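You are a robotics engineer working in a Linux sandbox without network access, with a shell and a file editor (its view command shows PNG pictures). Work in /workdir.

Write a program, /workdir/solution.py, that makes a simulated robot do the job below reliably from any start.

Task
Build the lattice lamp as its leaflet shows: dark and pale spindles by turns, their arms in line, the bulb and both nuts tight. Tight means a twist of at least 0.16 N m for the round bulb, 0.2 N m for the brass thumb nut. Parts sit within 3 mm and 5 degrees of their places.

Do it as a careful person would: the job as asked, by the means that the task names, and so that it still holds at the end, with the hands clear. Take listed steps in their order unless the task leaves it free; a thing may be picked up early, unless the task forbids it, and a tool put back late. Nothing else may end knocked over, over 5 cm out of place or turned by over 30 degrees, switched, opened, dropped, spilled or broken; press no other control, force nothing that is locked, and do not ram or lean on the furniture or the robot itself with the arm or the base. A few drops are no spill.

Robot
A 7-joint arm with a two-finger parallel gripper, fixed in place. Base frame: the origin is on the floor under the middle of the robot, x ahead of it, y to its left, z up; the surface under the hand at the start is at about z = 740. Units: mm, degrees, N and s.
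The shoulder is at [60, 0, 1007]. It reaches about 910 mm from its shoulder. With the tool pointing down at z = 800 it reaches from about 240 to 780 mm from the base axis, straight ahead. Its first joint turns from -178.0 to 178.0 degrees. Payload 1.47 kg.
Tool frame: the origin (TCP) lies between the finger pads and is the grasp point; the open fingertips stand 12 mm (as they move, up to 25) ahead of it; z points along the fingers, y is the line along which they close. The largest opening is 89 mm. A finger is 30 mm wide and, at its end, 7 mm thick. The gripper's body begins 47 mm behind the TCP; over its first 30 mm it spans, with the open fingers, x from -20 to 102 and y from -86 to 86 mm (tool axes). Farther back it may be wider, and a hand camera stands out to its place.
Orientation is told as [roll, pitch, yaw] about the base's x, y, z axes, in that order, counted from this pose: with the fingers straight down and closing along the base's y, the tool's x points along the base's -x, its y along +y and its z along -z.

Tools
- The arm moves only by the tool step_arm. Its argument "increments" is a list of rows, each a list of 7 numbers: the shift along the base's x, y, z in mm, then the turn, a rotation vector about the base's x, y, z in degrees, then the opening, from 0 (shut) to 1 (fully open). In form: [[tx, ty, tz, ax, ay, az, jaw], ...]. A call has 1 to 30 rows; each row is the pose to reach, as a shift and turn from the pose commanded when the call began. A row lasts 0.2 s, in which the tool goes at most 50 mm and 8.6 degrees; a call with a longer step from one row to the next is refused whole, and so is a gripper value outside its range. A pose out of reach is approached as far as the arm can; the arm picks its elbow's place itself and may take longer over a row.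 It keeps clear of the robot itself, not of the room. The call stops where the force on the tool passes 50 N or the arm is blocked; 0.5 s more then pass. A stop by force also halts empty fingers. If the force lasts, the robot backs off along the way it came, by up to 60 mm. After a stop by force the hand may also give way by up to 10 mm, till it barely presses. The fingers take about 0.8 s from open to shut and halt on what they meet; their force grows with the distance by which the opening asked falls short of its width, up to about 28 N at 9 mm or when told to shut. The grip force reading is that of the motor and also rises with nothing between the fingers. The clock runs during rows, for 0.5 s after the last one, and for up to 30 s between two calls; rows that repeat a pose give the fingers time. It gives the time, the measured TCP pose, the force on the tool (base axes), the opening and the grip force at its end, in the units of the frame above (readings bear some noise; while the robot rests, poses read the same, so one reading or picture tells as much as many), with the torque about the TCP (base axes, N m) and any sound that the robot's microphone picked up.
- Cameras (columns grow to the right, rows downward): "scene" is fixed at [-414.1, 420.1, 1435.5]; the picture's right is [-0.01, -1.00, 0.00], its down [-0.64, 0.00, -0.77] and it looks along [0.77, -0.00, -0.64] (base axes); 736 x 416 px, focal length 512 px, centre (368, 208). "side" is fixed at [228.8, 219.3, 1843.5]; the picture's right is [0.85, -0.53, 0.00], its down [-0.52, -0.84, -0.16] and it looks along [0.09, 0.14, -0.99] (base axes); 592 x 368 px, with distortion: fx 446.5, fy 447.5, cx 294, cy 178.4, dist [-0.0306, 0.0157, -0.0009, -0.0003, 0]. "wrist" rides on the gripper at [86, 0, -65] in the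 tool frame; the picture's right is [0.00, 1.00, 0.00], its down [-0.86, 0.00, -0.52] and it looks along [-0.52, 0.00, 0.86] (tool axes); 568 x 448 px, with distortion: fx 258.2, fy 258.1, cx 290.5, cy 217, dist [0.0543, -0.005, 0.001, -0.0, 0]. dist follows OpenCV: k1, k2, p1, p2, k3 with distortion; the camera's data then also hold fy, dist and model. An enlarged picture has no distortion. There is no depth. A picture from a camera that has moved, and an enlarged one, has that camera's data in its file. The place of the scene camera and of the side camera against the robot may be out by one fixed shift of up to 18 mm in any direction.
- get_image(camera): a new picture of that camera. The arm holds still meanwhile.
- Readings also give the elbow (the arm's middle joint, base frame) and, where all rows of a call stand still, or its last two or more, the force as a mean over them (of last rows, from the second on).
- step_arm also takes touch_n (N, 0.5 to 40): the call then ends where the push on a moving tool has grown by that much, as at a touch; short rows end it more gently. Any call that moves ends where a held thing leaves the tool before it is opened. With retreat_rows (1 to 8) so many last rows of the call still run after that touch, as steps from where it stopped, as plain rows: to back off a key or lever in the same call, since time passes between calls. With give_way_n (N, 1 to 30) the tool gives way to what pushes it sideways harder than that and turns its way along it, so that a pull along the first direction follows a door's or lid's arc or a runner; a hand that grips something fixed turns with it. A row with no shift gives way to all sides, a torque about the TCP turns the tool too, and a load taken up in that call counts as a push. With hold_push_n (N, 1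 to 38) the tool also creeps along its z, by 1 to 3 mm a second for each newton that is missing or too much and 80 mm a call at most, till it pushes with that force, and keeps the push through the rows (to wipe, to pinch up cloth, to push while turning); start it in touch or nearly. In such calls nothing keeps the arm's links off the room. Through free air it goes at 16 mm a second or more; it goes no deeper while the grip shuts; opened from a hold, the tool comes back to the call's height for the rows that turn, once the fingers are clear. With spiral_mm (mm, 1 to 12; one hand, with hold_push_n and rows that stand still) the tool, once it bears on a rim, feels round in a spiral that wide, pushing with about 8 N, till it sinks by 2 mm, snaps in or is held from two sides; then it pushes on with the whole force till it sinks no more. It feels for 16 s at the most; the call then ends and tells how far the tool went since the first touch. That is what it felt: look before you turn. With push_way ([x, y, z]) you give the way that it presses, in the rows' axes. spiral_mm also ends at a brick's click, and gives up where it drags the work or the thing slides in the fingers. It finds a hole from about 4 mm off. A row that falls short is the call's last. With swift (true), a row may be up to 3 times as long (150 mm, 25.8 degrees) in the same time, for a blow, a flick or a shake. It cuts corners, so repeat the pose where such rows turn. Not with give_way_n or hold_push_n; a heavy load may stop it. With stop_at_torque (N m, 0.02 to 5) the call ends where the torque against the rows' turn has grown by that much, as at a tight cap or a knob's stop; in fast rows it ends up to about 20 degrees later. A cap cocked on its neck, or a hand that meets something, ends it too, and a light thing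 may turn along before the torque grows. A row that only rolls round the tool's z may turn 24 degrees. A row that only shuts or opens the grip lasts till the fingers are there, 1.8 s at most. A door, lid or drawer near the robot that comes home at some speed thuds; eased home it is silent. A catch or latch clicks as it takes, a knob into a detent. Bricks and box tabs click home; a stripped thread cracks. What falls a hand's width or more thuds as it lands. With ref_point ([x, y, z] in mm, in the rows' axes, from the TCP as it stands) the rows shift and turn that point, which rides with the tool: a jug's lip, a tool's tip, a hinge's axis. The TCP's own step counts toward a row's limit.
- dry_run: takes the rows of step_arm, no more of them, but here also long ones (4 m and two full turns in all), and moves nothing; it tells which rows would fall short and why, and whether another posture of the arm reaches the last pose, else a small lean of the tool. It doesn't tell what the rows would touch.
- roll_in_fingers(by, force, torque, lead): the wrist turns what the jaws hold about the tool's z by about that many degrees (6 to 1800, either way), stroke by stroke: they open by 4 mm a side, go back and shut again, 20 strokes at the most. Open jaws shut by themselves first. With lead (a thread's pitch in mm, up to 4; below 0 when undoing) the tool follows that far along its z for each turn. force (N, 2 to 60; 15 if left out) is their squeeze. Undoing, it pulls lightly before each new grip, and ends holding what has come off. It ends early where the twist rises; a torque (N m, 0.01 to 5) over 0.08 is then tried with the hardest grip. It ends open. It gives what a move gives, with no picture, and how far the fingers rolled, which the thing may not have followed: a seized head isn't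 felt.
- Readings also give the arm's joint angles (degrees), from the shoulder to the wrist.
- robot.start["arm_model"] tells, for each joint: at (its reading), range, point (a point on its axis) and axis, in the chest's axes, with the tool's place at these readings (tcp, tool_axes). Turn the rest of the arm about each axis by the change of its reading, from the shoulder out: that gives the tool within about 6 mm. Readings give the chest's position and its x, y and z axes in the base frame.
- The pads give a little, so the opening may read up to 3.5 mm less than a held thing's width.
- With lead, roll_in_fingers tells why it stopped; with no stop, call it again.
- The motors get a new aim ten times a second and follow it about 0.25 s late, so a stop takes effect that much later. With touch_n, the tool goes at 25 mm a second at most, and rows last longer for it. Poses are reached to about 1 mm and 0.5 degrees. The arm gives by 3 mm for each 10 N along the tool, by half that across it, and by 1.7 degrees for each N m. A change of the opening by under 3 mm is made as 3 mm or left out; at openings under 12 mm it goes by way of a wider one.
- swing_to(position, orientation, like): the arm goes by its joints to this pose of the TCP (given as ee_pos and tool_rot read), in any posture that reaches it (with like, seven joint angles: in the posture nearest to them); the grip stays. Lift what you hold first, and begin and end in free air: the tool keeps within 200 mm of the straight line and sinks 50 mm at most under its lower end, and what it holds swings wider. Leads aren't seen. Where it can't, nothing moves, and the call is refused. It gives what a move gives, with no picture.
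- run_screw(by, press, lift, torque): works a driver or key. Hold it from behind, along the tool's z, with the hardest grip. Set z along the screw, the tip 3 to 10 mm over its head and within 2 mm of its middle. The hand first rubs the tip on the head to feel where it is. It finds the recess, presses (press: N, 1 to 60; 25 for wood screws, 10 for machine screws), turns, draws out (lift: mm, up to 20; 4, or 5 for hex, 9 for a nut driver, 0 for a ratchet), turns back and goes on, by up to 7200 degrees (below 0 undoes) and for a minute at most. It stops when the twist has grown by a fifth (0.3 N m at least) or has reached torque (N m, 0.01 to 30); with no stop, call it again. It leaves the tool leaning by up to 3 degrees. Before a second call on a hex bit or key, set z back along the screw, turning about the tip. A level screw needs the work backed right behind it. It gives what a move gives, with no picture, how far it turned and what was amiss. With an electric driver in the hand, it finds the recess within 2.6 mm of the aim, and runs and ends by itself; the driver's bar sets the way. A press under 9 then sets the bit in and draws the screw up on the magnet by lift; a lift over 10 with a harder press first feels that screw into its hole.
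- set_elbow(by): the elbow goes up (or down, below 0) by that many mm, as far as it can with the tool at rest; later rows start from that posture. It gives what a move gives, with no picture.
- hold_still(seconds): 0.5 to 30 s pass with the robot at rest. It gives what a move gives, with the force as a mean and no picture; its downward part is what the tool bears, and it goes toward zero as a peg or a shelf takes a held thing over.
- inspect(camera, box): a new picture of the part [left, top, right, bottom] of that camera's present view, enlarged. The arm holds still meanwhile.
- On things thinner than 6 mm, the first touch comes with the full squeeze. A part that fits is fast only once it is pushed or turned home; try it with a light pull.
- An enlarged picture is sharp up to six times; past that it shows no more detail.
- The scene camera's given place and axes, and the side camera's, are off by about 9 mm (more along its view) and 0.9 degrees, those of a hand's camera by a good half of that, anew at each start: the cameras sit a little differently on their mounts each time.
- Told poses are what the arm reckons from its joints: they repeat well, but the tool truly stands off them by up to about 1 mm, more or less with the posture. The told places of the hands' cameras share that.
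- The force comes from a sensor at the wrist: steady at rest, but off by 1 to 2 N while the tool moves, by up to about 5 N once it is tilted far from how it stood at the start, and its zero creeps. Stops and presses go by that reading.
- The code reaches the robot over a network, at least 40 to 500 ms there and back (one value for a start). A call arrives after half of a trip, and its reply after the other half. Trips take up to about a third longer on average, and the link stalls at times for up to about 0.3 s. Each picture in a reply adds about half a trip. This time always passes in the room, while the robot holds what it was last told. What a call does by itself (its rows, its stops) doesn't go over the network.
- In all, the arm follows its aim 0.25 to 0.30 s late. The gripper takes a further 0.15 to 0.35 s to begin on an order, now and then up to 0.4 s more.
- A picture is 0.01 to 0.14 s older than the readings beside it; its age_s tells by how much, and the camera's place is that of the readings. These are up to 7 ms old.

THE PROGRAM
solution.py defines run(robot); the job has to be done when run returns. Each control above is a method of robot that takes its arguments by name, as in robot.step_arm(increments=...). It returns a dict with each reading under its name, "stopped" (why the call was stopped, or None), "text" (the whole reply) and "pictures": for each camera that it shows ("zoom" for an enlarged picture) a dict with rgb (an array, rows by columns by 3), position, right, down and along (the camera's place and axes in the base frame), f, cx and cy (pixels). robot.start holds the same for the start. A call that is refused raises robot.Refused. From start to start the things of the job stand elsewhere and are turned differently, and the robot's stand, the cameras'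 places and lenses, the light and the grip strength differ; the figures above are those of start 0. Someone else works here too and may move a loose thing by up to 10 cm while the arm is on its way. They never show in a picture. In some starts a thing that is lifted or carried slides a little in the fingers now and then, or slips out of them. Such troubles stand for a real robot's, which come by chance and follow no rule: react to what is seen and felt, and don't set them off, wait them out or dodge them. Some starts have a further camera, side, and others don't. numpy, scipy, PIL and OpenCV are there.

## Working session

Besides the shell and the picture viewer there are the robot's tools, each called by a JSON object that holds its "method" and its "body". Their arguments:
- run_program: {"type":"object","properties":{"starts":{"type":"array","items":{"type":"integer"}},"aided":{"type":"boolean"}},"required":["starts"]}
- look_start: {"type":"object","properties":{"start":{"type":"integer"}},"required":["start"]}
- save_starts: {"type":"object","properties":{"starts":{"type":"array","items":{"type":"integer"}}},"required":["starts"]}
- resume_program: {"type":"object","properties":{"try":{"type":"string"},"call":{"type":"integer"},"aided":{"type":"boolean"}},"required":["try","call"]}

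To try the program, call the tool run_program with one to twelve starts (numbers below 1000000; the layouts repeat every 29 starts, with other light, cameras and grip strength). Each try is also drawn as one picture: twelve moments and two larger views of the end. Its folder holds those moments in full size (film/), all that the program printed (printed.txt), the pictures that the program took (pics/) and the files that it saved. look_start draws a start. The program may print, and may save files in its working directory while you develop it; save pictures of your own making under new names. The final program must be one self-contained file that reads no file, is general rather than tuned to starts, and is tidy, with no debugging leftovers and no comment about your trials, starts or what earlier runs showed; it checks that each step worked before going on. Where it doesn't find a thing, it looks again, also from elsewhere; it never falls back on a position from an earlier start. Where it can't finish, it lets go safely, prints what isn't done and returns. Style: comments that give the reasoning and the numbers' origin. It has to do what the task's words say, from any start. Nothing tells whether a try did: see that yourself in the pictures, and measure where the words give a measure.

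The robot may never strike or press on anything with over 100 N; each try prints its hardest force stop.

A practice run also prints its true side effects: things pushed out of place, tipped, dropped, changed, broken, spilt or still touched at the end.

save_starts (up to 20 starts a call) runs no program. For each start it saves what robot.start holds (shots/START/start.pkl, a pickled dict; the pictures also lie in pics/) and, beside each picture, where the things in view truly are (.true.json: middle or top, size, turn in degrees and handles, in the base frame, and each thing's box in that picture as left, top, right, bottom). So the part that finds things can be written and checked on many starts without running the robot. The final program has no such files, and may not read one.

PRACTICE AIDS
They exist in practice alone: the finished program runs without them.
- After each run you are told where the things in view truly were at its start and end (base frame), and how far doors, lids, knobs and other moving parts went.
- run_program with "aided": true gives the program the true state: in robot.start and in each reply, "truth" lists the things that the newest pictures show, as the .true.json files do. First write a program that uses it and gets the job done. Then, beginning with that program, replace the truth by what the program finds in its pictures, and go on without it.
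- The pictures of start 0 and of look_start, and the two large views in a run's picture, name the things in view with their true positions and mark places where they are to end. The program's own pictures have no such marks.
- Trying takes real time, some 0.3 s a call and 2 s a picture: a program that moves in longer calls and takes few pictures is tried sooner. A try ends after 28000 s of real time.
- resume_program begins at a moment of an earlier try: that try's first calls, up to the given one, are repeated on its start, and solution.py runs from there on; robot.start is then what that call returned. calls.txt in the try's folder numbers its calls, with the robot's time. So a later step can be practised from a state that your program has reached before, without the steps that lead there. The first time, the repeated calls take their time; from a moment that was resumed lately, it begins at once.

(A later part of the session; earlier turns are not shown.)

```bash
cd /workdir && cat src/70_work.py src/50_arm.py
```

```text
# ---------------------------------------------------------------------------
# Handling the parts.
# ---------------------------------------------------------------------------
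LOOKOUT = TABLE + 340.      # clears the leaflet, the tallest thing
# Level offsets at which a hole is felt for; the chamfers catch a part from about 1 mm off.
TAPS = np.vstack([np.zeros((1, 3)), circle(1.4, 0., 1.5)[0][::2], circle(2.8, 0., 1.6)[0]])


def squared(seen, planned):
    """A part's pose in the closed hand: the pads centre it, and leave it its place and lean in their plane."""
    change = untwist(seen @ inverse(planned))
    return twist(change * [1, 0, 1, 0, 1, 0]) @ planned


def twin(kind, pose, like):
    """Of the poses in which a part looks as in this one, the nearest to the other."""
    alike = pose @ symmetries(kind)
    return alike[(alike[:, :3, :3] * like[:3, :3]).sum(axis=(1, 2)).argmax()]


def play(thing):
    """How freely a look from the grip's side may move a part; it shows the panel edge on only."""
    if thing.kind == 'panel':
        return doubt([.05, 2., .05, .5, .02, .5], thing.pose)
    return LEVEL if thing.lean < 20 or laid_flat(thing) is not None else FREE


class Worker:
    """Looks for things, takes them and puts them down."""

    def __init__(self, robot):
        self.robot = robot
        self.arm = Arm(robot)
        self.table = Table(self.arm.camera)
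        self.planner = Planner(self.arm, self.table)
        self.held = self.grip = self.in_hand = None
        self.sweeps = 0
        scene = robot.start['pictures']['scene']        # the fixed camera is aimed at the work
        eye, along = np.array(scene['position']), np.array(scene['along'])
        self.middle = eye + along * (TABLE - eye[2]) / along[2]

    def rise(self):
        """Straight up, to above everything on the table."""
        arm = self.arm
        arm.follow(self.planner.within_reach(arm.line(arm.pose, shift(z=max(0., LOOKOUT - arm.pose[2, 3])) @ arm.pose)))
        arm.raise_elbow()
        self.track()

    def travel(self, target, loosely=False):
        arm = self.arm
        if abs(arm.joints[2]) > 85:
            # At 420 mm from the first joint the upper arm stands upright, so it can turn on the spot.
            self.go(arm.from_polar(arm.polar(arm.pose) * [1, 0, 0, 0, 0, 1] + [0, 420., LOOKOUT + 70., 0, 0, 0]))
            arm.untwist_shoulder()
        self.go(target)
        self.check('the pose is out of reach' if arm.steps(arm.pose, target, 5., 3.) > 1 and not loosely else None)

    def go(self, target):
        arm = self.arm
        arm.raise_elbow()
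        self.track()
        for leg in self.planner.way(target, self.held):
            if len(leg) > 1 or arm.steps(arm.pose, leg[0], 1., .5) > 1:
                self.check(arm.follow(leg))
        arm.raise_elbow()

    def track(self):
        if self.held:
            self.held.pose = self.arm.pose @ self.in_hand

    def check(self, stopped):
        """Raise a hitch if a move was cut short or the part is out of the hand."""
        self.track()
        if self.held and (self.arm.opening < max(self.grip.width - 5., 1.) or 'left' in (stopped or '')):
            self.table.things.remove(self.held)
            self.held = None
            raise Hitch('the part slipped out')
        if stopped:
            raise Hitch(stopped)

    def sweep(self):
        """Pictures of the whole table from two arcs round the robot, each time from a little elsewhere."""
        arm, views = self.arm, []
        middle = bearing(self.middle - arm.shoulder) + (0, 6, -4)[self.sweeps % 3]
        self.sweeps += 1
        self.rise()
        arm.set_opening(FULL_OPENING)
        for azimuth, distance, heading in ([(14 * k - 9, 400., 90) for k in range(-4, 5)]
                                           + [(11 * k + 6, 590., -90) for k in range(5, -6, -1)]):
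            lookout = hand_pose((distance, 0., LOOKOUT), heading, -15.)
            arm.follow(arm.arc(arm.pose, shift(*arm.shoulder[:2]) @ turn('z', middle + azimuth) @ lookout))
            views.append(arm.wide())
        return views

    def study(self, spot, reach, count):
        """Enlarged pictures of a spot's surroundings from several sides."""
        views = []
        self.rise()
        self.arm.set_opening(FULL_OPENING)
        for pose in self.planner.vantages(spot, 330., count):
            self.travel(pose, loosely=True)
            views.append(self.arm.zoom([spot], reach))
        return views

    def survey(self):
        """Find the plinth, learn from it how the camera sits, and find all else."""
        arm, table = self.arm, self.table
        while not table.plinth:
            if self.sweeps == 3:
                raise Hitch('the plinth is not to be seen')
            views = self.sweep()
            table.find_plinth(views, self.middle)
        table.things = [table.plinth]
        fingers = []
        for opening in (50., 20.):
            arm.set_opening(opening)
            fingers.append(arm.zoom(apply(arm.pose, finger_outline(50.).ends.reshape(-1, 3)), 8.))
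        table.calibrate(views, fingers)
        table.recognise(views, table.plinth.centre, 720.)
        self.search(KIT)

    def search(self, kinds):
        """Look for what is missing: closely where the pictures gave a hint of it, then on the whole table."""
        table = self.table
        for sweep in (False, True):
            if sweep and any(map(table.missing, kinds)):
                views = self.sweep()
                table.follow_plinth(views)
                table.review(views, table.plinth.centre, 620.)
            for spot in table.hints(kinds):
                if any(map(table.missing, kinds)):
                    table.recognise(self.study(spot, 110., 4), spot, 130.)

    def picture(self, thing, margin):
        return self.arm.zoom(apply(thing.pose, thing.shape.skin), margin)

    def confirm(self, thing, views):
        """Raise a hitch, and forget the thing, if the pictures do not show it."""
        if match(thing, views, self.table.others(thing))[0] < .45:
            self.table.things.remove(thing)
            self.table.refuted.append(thing)
            raise Hitch('the part is not where it was', thing.centre)

    def look(self, thing):
        """Fit a loose thing from close by."""
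        table, view = self.table, self.picture(thing, 12.)
        if thing.kind == 'panel':
            fit(thing, [view], table.others(thing), play(thing))
        else:
            table.settle(thing, [view], 5.)
        if 'spindle' in thing.kind and thing.lean < 20:
            table.find_arms(thing, [view])
        self.confirm(thing, [view])
        return view

    def take(self, plan, view):
        """Come down on a part, look once more and lift it."""
        arm, thing, grip = self.arm, plan.thing, plan.grip
        tool = plan.source @ grip.tool
        self.planner.failures[thing, grip] += 1.5       # should it come to this part again, another grip is tried
        self.check(arm.glide(shift(z=50) @ tool))
        self.check(arm.glide(tool, 5., touch_n=6.))
        close = self.picture(thing, 8.)
        fit(thing, [view, close], self.table.others(thing), play(thing), (1.5, 1., .6, .4, .3))
        self.confirm(thing, [view, close])
        arm.set_opening(0.)
        arm.rest()
        if abs(arm.opening - grip.width) > min(3.2, grip.width - 1.):
            raise Hitch('the fingers did not close on the part')
        source = twin(thing.kind, thing.pose, plan.source)
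        self.held, self.grip, self.in_hand = thing, grip, squared(inverse(arm.pose) @ source, inverse(grip.tool))
        self.check(arm.glide(shift(z=20) @ arm.aim, 5., touch_n=12.))
        self.check(arm.glide(shift(z=30) @ arm.aim, 15.))
        if self.table.over_plinth(source[:3, 3]):
            self.rise()

    def look_in_hand(self, view):
        """See whether the part has slid between the pads; the round bulb may also have rolled sideways."""
        thing, tool = self.held, self.arm.pose
        self.track()
        others, ball = self.table.others(thing), thing.kind == 'bulb'
        pivot, waist = tool @ shift(*apply(self.in_hand, self.grip.point)), shift(*self.grip.point)
        trial = Thing(thing.kind, thing.pose)
        best_of(trial, [pivot @ turn('y', lean) @ inverse(pivot) @ thing.pose @ waist @ turn('x', roll) @ inverse(waist)
                        for lean in range(-12, 13, 2) for roll in (range(-9, 10, 3) if ball else [0])],
                grid(9., 1.)[:, [0, 2, 1]] @ tool[:3, :3].T, [view], others, .8)
        spreads = [2., 1., 2., 3., 3., 3.] if ball else [2., .1, 2., .1, 3., .1]
        fit(trial, [view], others, doubt(spreads, tool), (1.2, .7, .5, .4, .3, .3))
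        if evidence(trial, [view], others) > evidence(thing, [view], others) + .12 * match(thing, [view], others)[1]:
            self.in_hand = inverse(tool) @ trial.pose
            self.track()
        if match(thing, [view], others)[0] < .4:
            raise Hitch('the part sits askew in the hand')

    def look_along_panel(self, view):
        """Of the held panel the camera sees one narrow end; where that stops tells how it has turned in the fingers."""
        panel = self.held
        self.track()
        others, pivot = self.table.others(panel), panel.pose @ shift(*self.grip.point)
        fit(panel, [view], others, doubt([.02, 1.5, .02, 1., .02, .02], panel.pose), (2., 1.2, .7, .5, .4, .3))
        heights = np.arange(-70., 70., .5)
        end = apply(panel.pose, np.outer(heights, UP) + [panel.shape.solids[0].half[0], 0, 0])
        tone = sample(view.tone, view.project(end)[0])
        amber = np.linalg.norm((tone - np.median(tone[heights > 45], axis=0)) / [.35, .1, .18], axis=1) < 1.
        foot = end[np.cumsum(amber - .5).argmin()]
        angles = np.arange(-10., 10., .1)
        poses = [pivot @ turn('y', angle) @ inverse(pivot) @ panel.pose for angle in angles]
        corners = view.project(np.array([apply(pose, [panel.shape.solids[0].half[0], 0, 0]) for pose in poses]))[0]
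        panel.pose = poses[np.linalg.norm(corners - view.project(foot)[0], axis=1).argmin()]
        self.in_hand = inverse(self.arm.pose) @ panel.pose

    def carry(self, plan, height):
        """Bring the held part this high over its goal and look at both; gives the goal as then seen."""
        arm, thing, base, goal = self.arm, self.held, plan.base, plan.goal
        self.travel(shift(z=height) @ goal @ inverse(self.in_hand))
        foot = thing.shape.skin[thing.shape.skin[:, 2] < 1.]
        view = arm.zoom(np.vstack([apply(thing.pose, thing.shape.skin), apply(shift(z=-28.) @ thing.pose, foot)]), 14.)
        self.check(None)
        if thing.kind != 'panel':
            self.look_in_hand(view)
        elif self.grip.final:
            self.look_along_panel(view)
        if base:
            relative = inverse(base.pose) @ goal
            share, count = self.table.refit(base, [view], doubt([1., 1., .3, .05, .05, .2]))
            if share < .35 and count > 40:
                raise Hitch('the place is not where it was')
            goal = base.pose @ relative
        if not self.planner.has_room(thing, goal @ inverse(self.in_hand), self.grip.gap):
            raise Hitch('as the part now sits, the hand has no room')
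        return goal

    def press(self, tool, mm, force):
        """Go to the pose until the part touches; tells how far above the pose that was."""
        stopped = self.arm.glide(tool, mm, touch_n=force)
        self.check(None if 'as much as was asked' in (stopped or '') else stopped)
        return self.arm.pose[2, 3] - tool[2, 3]

    def enter(self, tool, entry):
        """Bring the part 4.5 mm into a hole that it meets so far above the tool's pose; gives that pose, corrected.

        The arm gives 3 mm for 10 N, so a part that misses bears on the rim with 15 N at most."""
        arm = self.arm
        self.press(shift(z=entry + 4.) @ tool, 5., 6.)
        force, torque = arm.force, arm.torque
        for tap in TAPS:
            if tap.any():
                self.check(arm.follow([shift(z=entry + 3.) @ aimed, shift(*tap[:2], entry + 3.) @ tool]))
            aimed = shift(*tap) @ tool
            for _ in range(4):
                above = self.press(shift(z=entry - 4.5) @ aimed, 1.5, 14.)
                push = arm.force - force
                end_caught = self.held.shape.radius > 100 and abs((arm.torque - torque) @ tool[:3, 1]) > .25
                if above < 1.4 and push[2] < 3.5 and not end_caught:
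                    return aimed
                if np.linalg.norm(push[:2]) < 1.:
                    break
                aimed = shift(*.8 * unit(push[:2])) @ aimed       # the chamfer pushes toward the hole's middle
        raise Hitch('the part does not go in')

    def lower(self, goal, entries):
        """Bring the held part down to the goal, through each hole that it meets on the way."""
        arm, tool = self.arm, goal @ inverse(self.in_hand)
        self.check(arm.glide(shift(z=arm.pose[2, 3] - tool[2, 3]) @ tool, 10.))
        for entry in entries:
            tool = self.enter(tool, entry)
        if arm.pose[2, 3] - tool[2, 3] > 7:
            self.press(shift(z=4.) @ tool, 5., 8.)
        force = arm.force
        for depth in (2., 4.5, 7.):
            if self.press(shift(z=-depth) @ tool, 1.5, 9.) > depth + 2.5:
                raise Hitch('the part does not go home')
            if arm.force[2] - force[2] > 1.5 or arm.pose[2, 3] > tool[2, 3] + 1. - depth:
                break
        return arm.force - force

    def release(self, pose):
        """Let go of the part, which then has this pose, and back off."""
        arm = self.arm
        arm.set_opening(self.grip.gap)
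        if self.held:
            self.held.pose, self.held = pose, None
        arm.glide(shift(z=15) @ arm.aim, 5.)
        arm.glide(shift(z=35) @ arm.aim, 15.)

    def deliver(self, plan, height, put):
        """Carry the part over its goal and put it in; after a miss it is looked at anew, as it may have slid."""
        goal = self.carry(plan, height)
        hover = self.arm.pose[2, 3]
        try:
            put(goal)
        except Hitch:
            if not self.held:
                raise
            self.check(self.arm.glide(shift(z=hover - self.arm.pose[2, 3]) @ self.arm.pose, 5.))
            goal = self.carry(plan._replace(goal=goal), height)
            put(goal)
        return goal

    def stand(self, plan):
        """Stand the held part at a station."""
        entries = [TABLE + plan.base.shape.skin[:, 2].max() - plan.goal[2, 3]] if plan.base else []
        self.release(self.deliver(plan, sum(entries) + 20., lambda goal: self.lower(goal, entries)))

    def change_grip(self, grip):
        """Stand the panel on the table and move the fingers along it, open so little that they keep it upright."""
        arm, panel = self.arm, self.held
        pose = self.planner.footing(panel, (self.grip, grip))
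        self.travel(shift(z=25.) @ pose @ inverse(self.in_hand))
        self.lower(pose, ())
        arm.set_opening(grip.gap)
        self.check(arm.glide(pose @ shift(self.grip.point[0] - grip.point[0], 0, -5.) @ grip.tool, 12.))
        self.check(arm.glide(pose @ grip.tool, 10.))
        arm.rest()
        arm.set_opening(0.)
        arm.rest()
        self.grip, self.in_hand = grip, squared(inverse(arm.pose) @ pose, inverse(grip.tool))
        self.check(arm.glide(shift(z=30) @ arm.aim, 8.))

    def set_down(self):
        """Be rid of the held part: at a station, or failing that by laying it on the bare table."""
        thing = self.held
        try:
            self.rise()
            plan = self.planner.aside(thing, self.grip, False)
            if plan and np.isfinite(plan.cost):
                self.stand(plan)
        except Hitch as hitch:
            print(f'setting the {thing.kind} aside: {hitch}')
        if self.held:
            self.rise()
            plan = self.planner.aside(thing, self.grip, True)
            if not plan:
                raise Hitch('there is no room to lay the part down')
            tool = plan.goal @ inverse(self.in_hand)
            self.travel(shift(z=25.) @ tool, loosely=True)
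            self.press(shift(z=-15.) @ tool, 3., 4.)
            self.release(plan.goal)
            self.table.things.remove(thing)     # it may topple, so it is looked for anew


# ---------------------------------------------------------------------------
# Moving the arm.
# ---------------------------------------------------------------------------
TOOL_DOWN = turn('y', 180.)     # the pose that told orientations are counted from
FULL_OPENING = 89.
SPAN = 646.     # from shoulder to wrist, with the elbow still bent by 10 degrees


class Arm:
    """The robot's controls in terms of tool poses."""

    def __init__(self, robot):
        self.robot = robot
        self.jaw, self.elbow_roll = 1., 0.
        self.note(robot.start)
        self.aim, self.free_force = self.pose, np.zeros(3)
        model = robot.start['arm_model']
        self.shoulder = np.array(robot.start['chest position']) + model['point'][0]
        self.camera = Camera(robot.start['pictures']['wrist'], self.pose)

    def note(self, reply):
        self.reply = reply
        self.pose = shift(*reply['ee_pos'])
        self.pose[:3, :3] = Rotation.from_euler('xyz', reply['tool_rot'], degrees=True).as_matrix()
        self.pose = self.pose @ TOOL_DOWN
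        self.opening = reply['gripper_width']
        self.force, self.torque = np.array(reply['wrist_force']), np.array(reply['ft_torque'])
        self.joints = np.array(reply['joint angles'])
        return reply['stopped']

    def rest(self):
        """Let the arm settle, which takes it longer than a call lasts, and read where it is.

        Rows count from the pose last commanded, which the joints' steps of 0.1 degrees miss by up to
        0.5 mm.  So that aim is kept track of, and drawn only part of the way to each reading."""
        self.note(self.robot.hold_still(seconds=.5))
        miss = untwist(inverse(self.aim) @ self.pose)
        if np.linalg.norm(self.force - self.free_force) < 4:
            self.aim = self.aim @ twist(miss * (.4 if np.linalg.norm(miss[:3]) < 1.3 else .8))

    def view(self, picture):
        return View(picture, self.pose, self.opening, self.camera)

    def wide(self):
        self.rest()
        return self.view(self.robot.get_image(camera='wrist')['pictures']['wrist'])

    def zoom(self, points, margin=12.):
        """An enlarged picture of the points and so many mm around them."""
        self.rest()
        camera = self.camera
        local = apply(inverse(self.pose @ camera.mount @ camera.error), points)
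        scale = camera.f / np.maximum(local[:, 2:], 20.)
        uv = camera.middle + scale * local[:, :2]
        low, high = np.clip([(uv - scale * margin).min(axis=0), (uv + scale * margin).max(axis=0)], 0, camera.size)
        size = camera.size * np.clip(((high - low) / camera.size).max(), .2, 1.)
        corner = np.clip((low + high - size) / 2, 0, camera.size - size)
        box = [int(v) for v in np.r_[corner, corner + size]]
        return self.view(self.robot.inspect(camera='wrist', box=box)['pictures']['zoom'])

    def posture(self, T):
        """Wrist point, forearm direction, distance from the shoulder, wrist bend and roll, elbow up.

        From the arm's model: upper arm 298, forearm 351 with its axis 12.7 degrees off the line
        to the elbow, and a wrist that lies 247 behind the TCP and 76 beside the tool's axis."""
        z, x = T[..., :3, 2], T[..., :3, 0]
        wrist = knuckle = T[..., :3, 3] - 247 * z
        for _ in range(5):
            line = wrist - self.shoulder
            span = np.linalg.norm(line, axis=-1)
            corner = np.arccos(np.clip((span ** 2 + 351 ** 2 - 298 ** 2) / (2 * 351 * span), -1, 1))
            pitch = (np.arcsin(line[..., 2] / span) - corner - np.radians(12.7))[..., None]
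            forearm = np.cos(pitch) * unit(line * [1, 1, 0]) + np.sin(pitch) * UP
            cos = (forearm * z).sum(axis=-1)
            outward = np.cross(z, unit(np.cross(UP, line)))
            across = forearm - cos[..., None] * z
            forward = (across * outward).sum(axis=-1)
            # As the wrist straightens and bends back, the arm keeps to the plane of shoulder and tool.
            beside = unit(across + np.maximum(.4 - forward, 0.)[..., None] * outward)
            wrist = knuckle - 76 * beside
        roll = np.arctan2((np.cross(beside, x) * z).sum(axis=-1), (beside * x).sum(axis=-1))
        return wrist, forearm, span, np.degrees(np.arctan2(forward, cos)), np.degrees(roll)

    def strain(self, T):
        """A cost for each pose that grows toward the arm's limits and is endless beyond them."""
        wrist, forearm, span, bend, roll = self.posture(T)
        sideways = np.degrees(np.arcsin(np.clip((T[..., :3, 2] * unit(np.cross(UP, forearm))).sum(axis=-1), -1, 1)))
        near = np.minimum(*(np.linalg.norm((P - self.shoulder)[..., :2], axis=-1) for P in (wrist, T[..., :3, 3])))
        # Each limit with the stretch before it over which the cost rises to 1.
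        limits = [(span, SPAN, 28.), (np.abs(roll), 181., 35.), (-bend, 10., 45.), (bend, 135., 20.),
                  (np.abs(sideways), 80., 45.), (-near, -170., 70.)]
        return sum(np.where(value < limit, np.maximum(1 - (limit - value) / stretch, 0.), np.inf)
                   for value, limit, stretch in limits)

    def polar(self, T):
        """A pose as bearing and distance from the first joint, height, the tool's lean (2) and its roll."""
        line = T[:3, 3] - self.shoulder
        R = turn('z', -bearing(line))[:3, :3] @ T[:3, :3]
        axis = np.cross(-UP, R[:, 2])
        lean = unit(axis) * angle_between(-UP, R[:, 2])
        upright = Rotation.from_rotvec(-lean, degrees=True).as_matrix() @ R
        return np.array([bearing(line), np.hypot(*line[:2]), T[2, 3], lean[0], lean[1], -bearing(upright[:, 0])])

    def from_polar(self, v):
        lean = twist(np.r_[0, 0, 0, np.radians(v[3:5]), 0])
        return (shift(*self.shoulder[:2], v[2]) @ turn('z', v[0]) @ shift(v[1]) @ lean
                @ turn('z', -v[5]) @ turn('x', 180.))

    def arc(self, start, end):
        """Poses round the first joint; the roll takes the way that the last joint allows."""
        a, b = self.polar(start), self.polar(end)
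        a[5] = self.joints[6] + wrap(a[5] - self.joints[6])
        roll = self.posture(end)[4]
        b[5] = roll + wrap(b[5] - roll)
        fine = [self.from_polar(a + t * (b - a)) for t in np.linspace(0, 1, 9)]
        count = 8 * max(self.steps(p, q, 42., 7.5) for p, q in zip(fine, fine[1:]))
        return [self.from_polar(a + t * (b - a)) for t in np.linspace(0, 1, int(count) + 2)[1:]]

    @staticmethod
    def steps(start, end, mm, degrees):
        change = untwist(inverse(start) @ end)
        return max(np.linalg.norm(change[:3]) / mm, np.degrees(np.linalg.norm(change[3:])) / degrees)

    def line(self, start, end, mm=35.):
        count = int(self.steps(start, end, mm, min(7.5, mm / 3))) + 1
        spin = untwist(inverse(start) @ end) * [0, 0, 0, 1, 1, 1]
        return [shift(*t * (end[:3, 3] - start[:3, 3])) @ start @ twist(t * spin)
                for t in np.linspace(0, 1, count + 1)[1:]]

    def rows(self, poses, origin):
        return [[float(v) for v in np.r_[T[:3, 3] - origin[:3, 3],
                                         np.degrees(untwist(T @ inverse(origin))[3:]), self.jaw]] for T in poses]

    def command(self, control, **arguments):
        """Run one of the controls that choose their own way; tells why it stopped."""
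        stopped = self.note(getattr(self.robot, control)(**arguments))
        self.aim = self.pose
        return stopped

    def follow(self, poses, **options):
        """Go through the poses; tells why the arm stopped, if it did."""
        while poses:
            # A call's turn is kept under half a turn, where rotation vectors flip.
            count = 1
            while count < min(len(poses), 30) and self.steps(self.aim, poses[count], 1e9, 150.) < 1:
                count += 1
            stopped = self.note(self.robot.step_arm(increments=self.rows(poses[:count], self.aim), **options))
            lost = stopped or 'hold_push_n' in options or self.steps(poses[count - 1], self.pose, 10., 4.) > 1
            self.aim = self.pose if lost else poses[count - 1]
            if stopped:
                return stopped
            poses = poses[count:]
        return None

    def glide(self, target, mm=35., **options):
        return self.follow(self.line(self.aim, target, mm), **options)

    def raise_elbow(self):
        """The arm's model holds with the elbow on top; it drifts from there on long ways."""
        roll = self.joints[2]
        if 20 < abs(roll) < 160 and abs(roll - self.elbow_roll) > 15 and abs(self.joints[1]) > 12:
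            self.command('set_elbow', by=200)
            self.elbow_roll = self.joints[2]

    def untwist_shoulder(self):
        """Swing to the same tool pose with the third joint back at its middle; needs free air."""
        like = [bearing(self.pose[:3, 3] - self.shoulder), 0., 0., self.joints[3], 0., *self.joints[5:]]
        with contextlib.suppress(self.robot.Refused):       # then the arm works on as it is
            self.command('swing_to', position=self.reply['ee_pos'], orientation=self.reply['tool_rot'],
                         like=[float(angle) for angle in like])

    def set_opening(self, width):
        self.jaw = float(np.clip(width / FULL_OPENING, 0., 1.))
        return self.follow([self.aim])
```

```bash
cd /workdir && grep -E "sight panel|judge .* panel" runs/02[1-4]_*/log.txt | cut -c1-150; cat src/20_models.py
```

```text
runs/021_start0/log.txt:judge 140 panel True 0.77/829 [3.2, 2.5, 0.2, -2.3, 2.7, 0.1] 
runs/021_start13/log.txt:judge 154 panel True 0.79/817 [0.7, -0.3, -0.2, -0.1, 0.0, 0.1] 
runs/021_start4/log.txt:judge 155 panel True 0.82/926 [0.9, -0.6, -0.1, 0.0, 0.0, 0.1] 
runs/022_start1/log.txt:sight panel [-0.3, 0.2, 0.5, 0.2, -0.1, 0.0]
runs/022_start1/log.txt:sight panel [-0.3, 0.2, 0.5, 0.2, -0.1, 0.0]
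runs/022_start1/log.txt:judge 771 panel True 0.78/617 [-0.2, -0.5, 0.5, 0.2, 0.1, 0.0] 
runs/022_start10/log.txt:sight panel [-0.0, 0.8, 2.1, 3.6, 0.0, 0.2]
runs/022_start10/log.txt:sight panel [-0.0, 0.8, 2.1, 3.6, 0.0, 0.2]
runs/022_start10/log.txt:judge 816 panel True 0.81/258 [-2.7, 2.8, 2.0, -2.6, -2.5, 0.1] 
runs/022_start14/log.txt:sight panel [-1.7, 0.3, 0.9, 0.2, 0.1, -0.1]
runs/022_start14/log.txt:sight panel [-1.7, 0.3, 0.9, 0.2, 0.1, -0.1]
runs/022_start14/log.txt:judge 879 panel True 0.92/310 [-1.3, 0.9, 0.9, 0.3, -0.1, -0.1] 
runs/022_start2/log.txt:sight panel [0.5, 0.2, 0.6, 3.5, 0.0, -0.0]
runs/022_start2/log.txt:sight panel [0.5, 0.2, 0.6, 3.5, 0.0, -0.0]
runs/022_start2/log.txt:judge 812 panel True 0.84/642 [0.5, -4.3, 0.5, 3.5, 0.1, -0.0] 
runs/024_start2/log.txt:sight panel [1.4, -0.1, 0.6, -3.6, 0.0, -0.0]
runs/024_start2/log.txt:sight panel [1.4, 0.5, 0.0, 3.6, 0.0, -0.1]
runs/024_start2/log.txt:sight panel [1.2, 0.4, 0.4, 1.5, 0.1, 0.1]
runs/024_start2/log.txt:sight panel [1.2, 0.4, 0.4, 1.5, 0.1, 0.1]
runs/024_start2/log.txt:judge 892 panel True 0.86/640 [1.3, -1.5, 0.4, 1.5, 0.1, 0.1] 


# ---------------------------------------------------------------------------
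# The kit and the hand, as measured in enlarged pictures.  A thing's origin is the middle of
# its foot, with z up as it stands and x along its length.
# ---------------------------------------------------------------------------
TABLE = 740.
ROW, PITCH, ROD_X, ROD_TOP = -42.5, 36., 103., 210.     # the lattice, in the plinth's frame
BAR_TOP, POST_LENGTH, TENON = 42., 62., 9.
SLOT_Y, SLOT_FLOOR, SLOT_TOP, STAND_FLOOR = -14.5, 24., 40.6, 12.
SOCKET_Y, SOCKET_TOP, HOLDER_FLOOR, BULB_WAIST = 40., 72.5, 5.4, 56.6
RACK_HOLES, PEGS = (-96, -48, 0, 48, 96), (-87, -29, 29, 87)


def mirrored(half, middle):
    return [(r, middle - z) for r, z in half[::-1]] + [(r, middle + z) for r, z in half]


def block(length, width, low, high, colour, x=0., y=0.):
    return Box((x - length / 2, x + length / 2), (y - width / 2, y + width / 2), (low, high), colour=colour)


def spindle(colour):
    half = [(6.65, 7.6), (4.8, 11.2), (7.6, 16.35), (8.1, 19.25), (6.25, 22.6), (4.1, 26.3), (8.4, 27.8), (8.4, 31),
            (4.95, 31), (4.95, 38.2), (3.75, 40)]
    arm = [(3.75, 8.75), (3.3, 11.1), (4.9, 13.7), (4.9, 15), (2.9, 17.4)]
    return Shape(Lathe(mirrored(half, 40), colour=colour), block(17.5, 17.5, 32.4, 47.6, colour),
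                 *[Lathe(arm, shift(z=40) @ turn('y', side), colour) for side in (90, -90)])


def rail(height, *more):
    return Shape(block(240, 28, 0, height, 'dark'), *[Rim(5.4, shift(x, 0, height)) for x in (ROD_X, -ROD_X)], *more)


SHAPES = {
    'plinth': Shape(
        block(269, 144.4, 0, 22, 'dark'), block(240, 28, 22, BAR_TOP, 'dark', y=ROW),
        *[block(196.4, 3.7, 22, SLOT_TOP, 'dark', y=SLOT_Y + side) for side in (5.1, -5.1)],
        *[Rim(5.5, shift(k * PITCH, ROW, BAR_TOP)) for k in range(-2, 3)],
        *[Lathe([(3.8, BAR_TOP), (3.8, ROD_TOP - 2), (2.7, ROD_TOP)], shift(x, ROW), 'brass') for x in (ROD_X, -ROD_X)],
        Lathe([(19.9, 22), (19.9, 24), (12.9, 30), (12.9, SOCKET_TOP)], shift(0, SOCKET_Y), 'brass'),
        Rim(8.6, shift(0, SOCKET_Y, SOCKET_TOP))),
    'dark spindle': spindle('dark'),
    'pale spindle': spindle('pale'),
    'post': Shape(
        Lathe(mirrored([(11.95, 1), (11.25, 3.1), (9.5, 5.05), (10.55, 8.5), (11.6, 13), (10.3, 17.45), (9, 20.95),
                        (11.9, 24), (11.9, 31)], 31), colour='dark'),
        Rim(5.5, shift(z=62)), Rim(5.5, turn('x', 180))),
    'nut': Shape(Lathe([(11.6, 0), (13, 1.5), (13, 13.6), (3, 24.7)], colour='brass')),
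    'middle rail': rail(20, *[Rim(6, shift(k * PITCH, 0, 20)) for k in range(-2, 3)]),
    'top rail': rail(16, *[block(length, 10.3, low, high, 'pale', x=24 * k) for k in range(-2, 3)
                           for length, low, high in ((22, 16, 22.6), (14, 22.6, 29), (5, 29, 35))]),
    'bulb': Shape(Lathe([(2.8, 0), (5.3, 2), (6.1, 4), (6.8, 4), (6.8, 19), (8.25, 19), (13.6, 33), (21.1, 45.2),
                         (22.8, BULB_WAIST), (18.9, 68.4), (8.3, 76.8)], colour='white')),
    'panel': Shape(block(179.6, 3, 0, 149.5, 'amber')),
    'stand': Shape(block(200, 60, 0, STAND_FLOOR, 'beech'), *[block(200, 7, STAND_FLOOR, 34, 'beech', y=y) for y in (7, -7)]),
    'holder': Shape(block(70, 60, 0, 21, 'beech'), Rim(7.4, shift(z=21))),
    'rack': Shape(block(250, 60, 0, 20, 'beech'), *[Rim(5.5, shift(x, 0, 20)) for x in RACK_HOLES]),
    'pegs': Shape(block(230, 59, 0, 12, 'beech'), *[Lathe([(3, 12), (3, 30)], shift(x), 'beech') for x in PEGS]),
    'leaflet': Shape(Box((-210, 210), (0, 3), (0, 297), turn('x', -28), 'white')),
}
PARTS = {'top rail': 1, 'middle rail': 1, 'panel': 1, 'bulb': 1, 'nut': 2, 'post': 4, 'dark spindle': 5, 'pale spindle': 5}
KIT = {'leaflet': 1, 'rack': 2, 'pegs': 1, 'holder': 1, **PARTS}


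def fingertip(opening):
    """How far the tips stand ahead of the TCP: they swing on 55 mm links."""
    return np.sqrt(55. ** 2 - (opening / 2 - 9.) ** 2) - 30.


def finger_boxes(opening, grown=0.):
    """Blade, its backing, its hinge and the slanting outer link of both fingers."""
    face, tip = opening / 2, fingertip(opening)
    sizes = [(16, 0, 7, 0, 41), (9, 7, 14, 9, 41), (15, 4, 19, 39, 72), (9, 19, 28, 46, 75),
             (9, 28, 39, 53, 85), (9, 39, 44, 57 + opening / 9, 90), (9, 44, 56 - opening / 8, 58 + opening / 4, 90)]
    return [Box((-x - grown, x + grown), sorted((side * (face + inner - grown / 2), side * (face + outer + grown))),
                (tip - back - grown, tip - front + grown))
            for x, inner, outer, front, back in sizes for side in (1, -1)]


def finger_outline(opening):
    """The straight stretches of the fingers' outline, as (x, out from the pad, back from the tip)."""
    ends = [((17.15, 6.65, 3), (17.15, 6.65, 11)), ((15.3, 2.5, .85), (15.3, 6.5, .85)),
            ((-13.95, 0, 5), (-13.95, 0, 35)), ((-11, 0, 1), (11, 0, 1)), ((7.5, 10.5, 10.35), (7.5, 13, 10.35))]
    return Lines([[(x, side * (opening / 2 + y), fingertip(opening) - z) for x, y, z in pair]
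                  for pair in ends for side in (1, -1)])


HAND_BODY = [
    Box((-25, 31), (-52, 52), (-84, -47)), Box((-32, 35), (-51, 51), (-120, -84)),
    Box((-38, 38), (-54, 50), (-185, -120)), Box((-58, -30), (-18, 18), (-121, -81)),
    Box((-14, 14), (-15, 15), (-33, -5), shift(86, 0, -65) @ turn('y', -31)),       # the camera
    Box((-75, -10), (-7, 7), (-30, -14), shift(86, 0, -65) @ turn('y', -31)),       # its stalk
]


@functools.lru_cache(None)
def finger_screen(opening):
    """What of the hand may hide things from its camera."""
    return Shape(*finger_boxes(opening, 1.2), HAND_BODY[0])
```

```bash
cd /workdir && cat src/45_grips.py src/60_plan.py; ls; git log --oneline 2>/dev/null | head
```

```text
# ---------------------------------------------------------------------------
# Ways to hold the parts, and the room that the hand needs.
# ---------------------------------------------------------------------------
def hand_pose(place, heading, tilt=0.):
    """Tool pose with the camera's side toward the heading; a positive tilt lowers that side."""
    return shift(*place) @ turn('z', heading) @ turn('y', tilt) @ turn('x', 180.)


class Grip:
    """The tool's pose in a part's frame.

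    The point lies on the pads, 'depth' behind the tips and 'aside' toward the camera.  A final grip
    is one that the part may be built in with; the others only serve to stand it up within reach."""

    def __init__(self, point, width, depth, tilt, heading=0., aside=0., cost=0., final=True):
        self.tool = hand_pose(point, heading, tilt) @ shift(-aside, 0., depth - fingertip(width))
        self.point, self.width, self.tilt, self.final = point, width, tilt, final
        self.gap = width + (10. if width > 6 else 4.)       # the opening before and after; the panel has little room
        self.cost = cost + (tilt / 40.) ** 2 * .5 + abs(aside) / 16.


@functools.lru_cache(None)
def grips(kind):
    if 'spindle' in kind:
        # Flat on the block the pads fix the arms' line; on the top bead and collar they leave the heading free.
        found = [Grip((0, 0, 40), 17.5, 10, tilt) for tilt in range(-50, 51, 10)]
        found += [Grip((0, 0, 40), 17.5, 4, tilt, cost=.4) for tilt in range(-20, 21, 10)]
        found += [Grip((0, 0, 60), 16.6, 6, tilt, heading, np.clip(tilt / 3.5, -9, 9), .5, False)
                  for tilt in (-45, -30, -15, 15, 30, 45) for heading in range(30, 151, 15)]
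        found += [Grip((0, 0, 64), 16.6, 4, tilt, 90, -np.sign(tilt) * aside, 1., False)
                  for tilt, aside in ((60, 8), (-60, 8), (75, 6), (-75, 6), (90, 0), (-90, 0))]
    elif kind == 'post':
        found = [Grip((0, 0, 44), 23.6, 16, tilt) for tilt in range(-60, 61, 10)]
        found += [Grip((0, 0, 51), 23.6, 6, tilt, aside=-np.sign(tilt) * 8, cost=.5) for tilt in (-75, -60, -45, 45, 60, 75)]
    elif kind == 'bulb':
        found = [Grip((0, 0, BULB_WAIST), 44.8, 12, tilt, final=tilt == 0) for tilt in range(-48, 49, 12)]
    elif kind == 'nut':
        found = [Grip((0, 0, 7), 26., 4.5, tilt, cost=1.5 * abs(tilt)) for tilt in (0, -1.5, 1.5, -3, 3)]
        found += [Grip((0, 0, 9), 26., 3, tilt, aside=np.sign(tilt) * 8, final=False) for tilt in (-30, 30)]
    elif kind == 'panel':
        # Behind the top rail the fingers only have room upright, between the crest and a nut.  There the
        # camera stands out beyond the panel's end and sees its foot.
        found = [Grip((70, 0, 143.5), 3., 6, 0)]
        found += [Grip((x, 0, 138), 3., 11, tilt, cost=abs(x - 30) / 150, final=False)
                  for x in (-76, -40, 0, 40, 76) for tilt in range(-75, 76, 15)]
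    else:
        found = [Grip((x, 0, 3 + 16 * np.sin(np.radians(abs(tilt)))), 28., 0, tilt, cost=abs(x) / 30)
                 for x in range(-60, 61, 15) for tilt in range(-30, 31, 15)]
    body = hand_points(0)[1]
    return [grip for grip in found if SHAPES[kind].distance(apply(grip.tool, body)).min() > 5.]


@functools.lru_cache(None)
def symmetries(kind):
    """The moves after which a part looks and fits as before."""
    turns = [turn('z', angle) for angle in range(0, 360, 15 if kind in ('post', 'bulb', 'nut') else 180)]
    if kind == 'post' or 'spindle' in kind:
        middle = shift(*SHAPES[kind].centre)
        turns += [middle @ turn('y', 180.) @ inverse(middle) @ T for T in turns]
    return np.array(turns)


@functools.lru_cache(None)
def hand_points(opening):
    """Points on the fingers, and on the rest of the hand up to the wrist, in the tool's frame."""
    wrist = Lathe([(50, -295), (50, -185)])
    return tuple(thinned(np.vstack([apply(solid.at, solid.skin(step)) for solid in solids]), .8 * step)
                 for solids, step in ((finger_boxes(opening), 4.5), (HAND_BODY + [wrist], 8.)))


class Relief:
    """The height of whatever stands on the table, widened by a few margins.

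    Nothing is taken to be hollow underneath, so a pose that is clear can be left straight up."""
    CELL = 1.25
    MARGINS = (2., 4., 8., 15.)

    def __init__(self, things):
        P = np.vstack([apply(thing.pose, thing.shape.skin) for thing in things])
        self.corner = P[:, :2].min(axis=0) - 30.
        cells = ((P[:, :2] - self.corner) / self.CELL).astype(int)
        heights = np.zeros(cells.max(axis=0) + 24, np.int16)
        np.maximum.at(heights, tuple(cells.T), np.round(10 * (P[:, 2] - TABLE)).astype(np.int16))
        self.maps = [cv2.dilate(heights, cv2.getStructuringElement(cv2.MORPH_ELLIPSE, (2 * round(m / self.CELL) + 1,) * 2))
                     for m in self.MARGINS]

    def room(self, poses, points):
        """For each pose, the widest margin that the points keep; 0 where they touch."""
        poses = np.asarray(poses, np.float32)
        room = np.zeros(len(poses))
        for first in range(0, len(poses), 200):
            T = poses[first:first + 200]
            x, y, z = (T[:, :3, :3] @ points.T.astype(np.float32) + T[:, :3, 3:]).transpose(1, 0, 2)
            rows, columns = (np.clip((v - np.float32(c)) / self.CELL, 0, n - 1).astype(np.int32)
                             for v, c, n in zip((x, y), self.corner, self.maps[0].shape))
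            cells = rows * self.maps[0].shape[1] + columns
            for margin, heights in zip(self.MARGINS, self.maps):
                over = (z - heights.ravel()[cells] / np.float32(10)).min(axis=1) - TABLE
                room[first:first + 200][over > margin / 2] = margin
        return room

    def crowding(self, poses, points):
        """A cost for each pose that grows as its margin shrinks."""
        room = self.room(poses, points)
        return np.where(room > 0, 6. / np.maximum(room, 1.) - .4, np.inf)


# ---------------------------------------------------------------------------
# Choosing grips and ways.
# ---------------------------------------------------------------------------
class Hitch(Exception):
    """A step did not go as expected, at the hand or else at the given spot."""

    def __init__(self, text, spot=None):
        super().__init__(text)
        self.spot = spot


REGRASP = 4.    # the cost of standing a part up and taking it anew
Plan = collections.namedtuple('Plan', 'cost thing grip source goal base final')


class Planner:
    """Rates tool poses by the arm's reach and the hand's room."""

    def __init__(self, arm, table):
        self.arm, self.table = arm, table
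        self.failures = collections.Counter()       # added costs of the grips that went wrong on a thing

    def costs(self, relief, tools, gap, rise):
        """For tool poses that are come to from so far above."""
        cost = np.maximum(self.arm.strain(tools), self.arm.strain(shift(z=rise) @ tools))
        fingers, body = hand_points(round(gap) - 2)
        wrist, forearm = self.arm.posture(tools)[:2]
        ball = np.vstack([circle(70., -20., 25.)[0], circle(45., -60., 25.)[0]])
        at_wrist = np.tile(np.eye(4), (len(tools), 1, 1))
        at_wrist[:, :3, 3] = wrist
        for poses, points, weight in ((tools, fingers, .5), (tools, body, 1.5), (at_wrist, ball, 1.5)):
            open_ = np.isfinite(cost)
            cost[open_] += weight * relief.crowding(poses[open_], points)
        return cost

    def turning(self, tools):
        """Of poses that are much alike, the one with the least turn from the hand's present pose wins."""
        return .06 * (3 - (tools[..., :3, :3] * self.arm.pose[:3, :3]).sum(axis=(-1, -2)))

    def rate(self, relief, kind, pose, options, rise, skews=(0.,)):
        """For each grip its least cost on a part at this pose, and the part's pose as the grip would have it.

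        That is one of its symmetric poses, or one that is a little skew: the pads square a loose part."""
        holds = np.array([[grip.tool @ shift(z=fingertip(grip.width)) @ turn('x', skew) @ shift(z=-fingertip(grip.width))
                           for skew in skews] for grip in options])
        tools = ((pose @ symmetries(kind))[:, None] @ holds[:, None]).reshape(len(options), -1, 4, 4)
        cost = self.costs(relief, tools.reshape(-1, 4, 4), max(grip.gap for grip in options), rise)
        cost = cost.reshape(len(options), -1) + np.where(tools[..., 2, 2] < -.2, 0., np.inf)
        cost += .5 * (np.degrees(np.arccos(np.clip(-tools[..., 2, 2], -1, 1))) / 50.) ** 2
        cost += self.turning(tools) + np.resize(np.abs(skews) / 2., cost.shape[1])
        return cost.min(axis=1), np.array([T[k] @ inverse(grip.tool) for T, k, grip in zip(tools, cost.argmin(axis=1), options)])

    def easiest(self, tools, gap):
        """The index of the best one among these poses of the empty hand."""
        cost = self.costs(Relief(self.table.things), np.array(tools), gap, 0.) + self.turning(np.array(tools))
        if not np.isfinite(cost.min()):
            raise Hitch('the hand has no room')
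        return cost.argmin()

    def has_room(self, thing, tool, gap):
        relief = Relief(self.table.others(thing))
        return all(relief.room([tool], points)[0] > 0 for points in hand_points(round(gap) - 4))

    def stations(self, thing, relief, bare=False):
        """Places where a part can be stood up and taken anew, each with a cost, its base and a list of poses."""
        table, holes, spots = self.table, [], []
        if 'spindle' in thing.kind:
            holes = [(rack, apply(rack.pose, [x, 0, 20 - TENON])) for rack in table.all('rack') for x in RACK_HOLES]
        elif thing.kind == 'bulb':
            holes = [(holder, apply(holder.pose, [0, 0, HOLDER_FLOOR])) for holder in table.all('holder')]
        elif thing.kind == 'panel' and not bare:
            return [(0., stand, [stand.pose @ shift(z=STAND_FLOOR)]) for stand in table.all('stand')]
        holes = [(base, p) for base, p in holes if not bare
                 and all(other.shape.distance(apply(inverse(other.pose), p + 18 * UP)) > 12 for other in table.others(thing, base))]
        if thing.kind != 'bulb' or bare:
            spots = grid(700., 35.) + [*self.arm.shoulder[:2], TABLE]
            spots = spots[table.on_top(spots) > thing.shape.radius + 40]
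            ring = np.vstack([circle(r, 9., 12.)[0] for r in spaced(0., min(thing.shape.solids[0].half[0], 25.) + 25, 12.)])
            spots = [(None, p) for p in spots[relief.room([shift(*p) for p in spots], ring) >= 15]]

        def handy(place):
            return (abs(np.linalg.norm((place[1] - self.arm.shoulder)[:2]) - 470)
                    + .3 * np.linalg.norm(place[1] - thing.centre))

        def fitting(p):
            turns = range(0, 180, 15) if len(symmetries(thing.kind)) < 24 else (0,)
            poses = np.array([shift(*p) @ turn('z', yaw) for yaw in turns])
            if thing.shape.radius > 100:
                poses = poses[relief.room(shift(z=9.) @ poses, thing.shape.skin) >= 15]
            return list(poses)

        # A spindle on the bare table stands on a tenon 7 mm across, so holes go first.
        found = []
        for extra, places in ((0., holes), (4. * ('spindle' in thing.kind), spots)):
            stations = ((extra, base, fitting(p)) for base, p in sorted(places, key=handy))
            found += itertools.islice((station for station in stations if station[2]), 3)
        return found

    def plan(self, thing, goal, base, rise):
        """The best way to get the thing to the goal: at once, or else first to a station."""
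        relief = Relief(self.table.others(thing))
        options = grips(thing.kind)
        own = np.array([grip.cost + self.failures[thing, grip] for grip in options])
        take, sources = self.rate(relief, thing.kind, thing.pose, options, 50., (0., 5., -5.))
        put, goals = np.full(len(options), np.inf), np.zeros_like(sources)
        final = np.flatnonzero([grip.final for grip in options])
        put[final], goals[final] = self.rate(relief, thing.kind, goal, [options[k] for k in final], rise)
        k = (own + take + put).argmin()
        best = Plan((own + take + put)[k], thing, options[k], sources[k], goals[k], base, True)
        first, second = (np.argsort(own + cost)[:count] for cost, count in ((take, 10), (put, 4)))
        least = REGRASP + (own + take).min() + (own + put).min()
        for extra, station, poses in self.stations(thing, relief, thing.kind == 'panel') if least < best.cost else ():
            for pose in poses if least + extra < best.cost else ():
                via, places = self.rate(relief, thing.kind, pose, [options[k] for k in np.r_[first, second]], 50.)
                down, on = (own + take)[first] + via[:len(first)], (own + put)[second] + via[len(first):]
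                cost, k = REGRASP + extra + down.min() + on.min(), first[down.argmin()]
                if cost < best.cost:
                    best = Plan(cost, thing, options[k], sources[k], places[down.argmin()], station, False)
        return best

    def aside(self, thing, grip, bare):
        """The best way to stand the held part down, if wished on the bare table."""
        relief, plans = Relief(self.table.others(thing)), []
        for extra, station, poses in self.stations(thing, relief, bare):
            for pose in poses:
                cost, goal = self.rate(relief, thing.kind, pose, [grip], 50.)
                plans.append(Plan(extra + cost[0], thing, grip, None, goal[0], station, False))
        return min(plans, key=lambda plan: plan.cost, default=None)

    def footing(self, panel, holds):
        """A pose on the bare table in which the panel can be held by each of these grips."""
        relief = Relief(self.table.others(panel))
        poses = np.array([pose @ flip for _, _, station in self.stations(panel, relief, True)
                          for pose in station for flip in symmetries('panel')])
        cost = sum(self.costs(relief, poses @ grip.tool, grip.gap, 50.) for grip in holds)
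        return poses[(cost + self.turning(poses @ holds[0].tool)).argmin()]

    def vantages(self, spot, distance, count):
        """Tool poses from which the camera looks down at a spot on a slant, from sides far apart."""
        sides = np.arange(0., 360., 15.)
        eyes = [shift(*spot) @ turn('z', side) @ turn('y', slant) @ shift(z=distance) @ turn('x', 180.) @ turn('z', roll)
                for side in sides for slant in (45., 35.) for roll in range(0, 360, 30)]
        tools = np.array(eyes) @ inverse(self.arm.camera.mount)
        cost = self.costs(Relief(self.table.things), tools, FULL_OPENING, 0.) + 2 * (1 + tools[:, 2, 2])
        cost, tools = cost.reshape(len(sides), -1), tools.reshape(len(sides), -1, 4, 4)
        chosen, least = [], cost.min(axis=1)
        while len(chosen) < count and np.isfinite(least.min()):
            chosen.append(least.argmin())
            apart = np.abs(wrap(sides - sides[chosen[-1]]))
            least = least + np.where(apart < 20, np.inf, 60. / np.maximum(apart, 1.))
        outward = bearing(spot - self.arm.shoulder)
        return [tools[k, cost[k].argmin()] for k in sorted(chosen, key=lambda k: (sides[k] - outward) % 360)]

    def within_reach(self, poses):
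        """The poses, drawn toward the first joint where they are too far out."""
        poses = np.array(poses)
        for _ in range(80):
            far = self.arm.posture(poses)[2] > SPAN
            poses[far, :2, 3] -= 3. * unit(poses[far, :2, 3] - self.arm.shoulder[:2])
        return list(poses)

    def way(self, target, held=None):
        """Legs from here to the target: up, round the first joint and down, as low as is safe."""
        arm, relief = self.arm, Relief(self.table.others(held))
        points = np.vstack(hand_points(round(arm.opening)))
        if held:
            points = np.vstack([points, thinned(apply(inverse(arm.pose) @ held.pose, held.shape.skin), 4.)])
        # A longer way passes over any small part that may have been moved into it.
        far = np.linalg.norm((target - arm.pose)[:2, 3]) > 60.
        floor = far * (TABLE + 100. - min((points @ T[2, :3]).min() for T in (arm.pose, target)))
        ways, level = [], max(arm.pose[2, 3], target[2, 3], floor)
        direct = [None] if min(arm.pose[2, 3], target[2, 3]) > floor else []
        for height in direct + list(np.arange(level, max(level + 1, TABLE + 440.), 20.)):
            a, b = (T if height is None else shift(z=height - T[2, 3]) @ T for T in (arm.pose, target))
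            legs = [self.within_reach(leg) for leg in (arm.line(arm.pose, a), arm.arc(a, b), arm.line(b, target))]
            legs[-1][-1] = target
            poses = [arm.pose] + sum(legs, [])
            fine = [T for p, q in zip(poses, poses[1:]) for T in arm.line(p, q, 11.)]
            cost = np.minimum(relief.crowding(fine, points), 50.).sum()
            ways.append((cost + .01 * ((height or level - 20.) - level), legs))
            if cost < .1:
                break
        return min(ways, key=lambda way: way[0])[1]
build.sh
dev
dg.sh
pics
runs
shots
solution.py
src
start0
v
```

```bash
cd /workdir && cat dev/sh.py | head -30; python3 dev/sh.py runs/025_start10 "n in (219,222,225,228,249,252,255,258)" 420; grep -E "^  #(21[6-9]|22[0-9]|24[6-9]|25[0-9]) " runs/025_start10/log.txt | cut -c1-260
```

```text
import sys,glob,re,numpy as np
from PIL import Image, ImageDraw
d=sys.argv[1]; d=d if '/' in d else sorted(glob.glob(f'/workdir/runs/*{d}*'))[-1]
fs=sorted(glob.glob(d+'/v/*.jpg'),key=lambda f:int(re.findall(r'\d+',f.split('/')[-1])[0]))
if len(sys.argv)>2 and sys.argv[2]!='-': fs=[f for f in fs if eval(sys.argv[2],{'n':int(re.findall(r'\d+',f.split('/')[-1])[0]),'s':f.endswith('s.jpg')})]
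W=int(sys.argv[3]) if len(sys.argv)>3 else 480; C=max(1,min(len(fs),1500//W)); H=W*448//568
M=Image.new('RGB',(W*C,H*((len(fs)+C-1)//C)))
for k,f in enumerate(fs):
    im=Image.open(f); im.thumbnail((W,H),Image.LANCZOS); ImageDraw.Draw(im).text((3,3),f.split('/')[-1][:-4],fill='red'); M.paste(im,(k%C*W,k//C*H))
M.save('/workdir/v/m.png'); print(d,len(fs))
runs/025_start10 8
  #216 14x[-17.6,153.2,-50.3,-0.7,-4.4,102.6,0.7] -> [605.9,360.5,999.8] F[0.7,0.2,-0.1] T[-0.01,0.1,0.01] w64.0 j[18,44,30,53,-20,88,-1] 
  #217 12x[0,-0,-56,0,0,0,0.7]{'touch_n': 4.0} -> [606.6,359.9,943.7] F[1.1,0,0] T[0.01,0.16,0] w64.0 j[16,43,30,64,-20,78,0] 
  #220 22x[-0.1,0.2,-13.2,-0.1,-0.1,0,0.7]{'touch_n': 6} -> [606.4,360.5,934.2] F[0.2,-1,4.9] T[-0.12,0.01,-0.01] w64.8 j[15,43,32,66,-22,76,2] 
  #223 9x[-5.7,6.8,0,0,0,0,0.7] -> [600.5,367,933.3] F[0.5,0.1,4.1] T[-0.16,0.05,-0.03] w64.8 j[15,43,32,67,-22,76,2] 
  #226 5x[0,0,6,0,0,0,0.7] -> [600.3,366.9,935.9] F[0.7,-0.4,-0.1] T[0.07,0.1,0] w64.0  
  #246 1x[0,-0,0,0,0,-0,0.7] -> [594.2,373.9,999.4] F[0.2,0.2,0.2] T[-0.02,0.03,0.01] w64.0  
  #247 12x[0,0,-56,0,0,0,0.7]{'touch_n': 4.0} -> [593.8,373.7,943.2] F[0.9,0.1,0.5] T[0,0.14,0.01] w64.0 j[12,45,39,64,-27,80,5] 
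  #250 22x[0.1,-0,-13,0,-0.1,0,0.7]{'touch_n': 6} -> [594.7,373.5,934.1] F[0.9,0,5] T[-0.11,-0.06,0.02] w64.8 j[12,45,39,66,-27,78,5] 
  #253 11x[7,-7.4,0,0,0,0,0.7] -> [600.7,367.1,933.2] F[0.7,0.2,3.9] T[-0.05,-0.02,0.01] w64.8 j[12,45,38,65,-27,78,4] 
  #256 5x[0,0,6,0,0,0,0.7] -> [600.8,366.9,936] F[0.4,0.1,0.3] T[0.01,0.05,0] w64.0  
```

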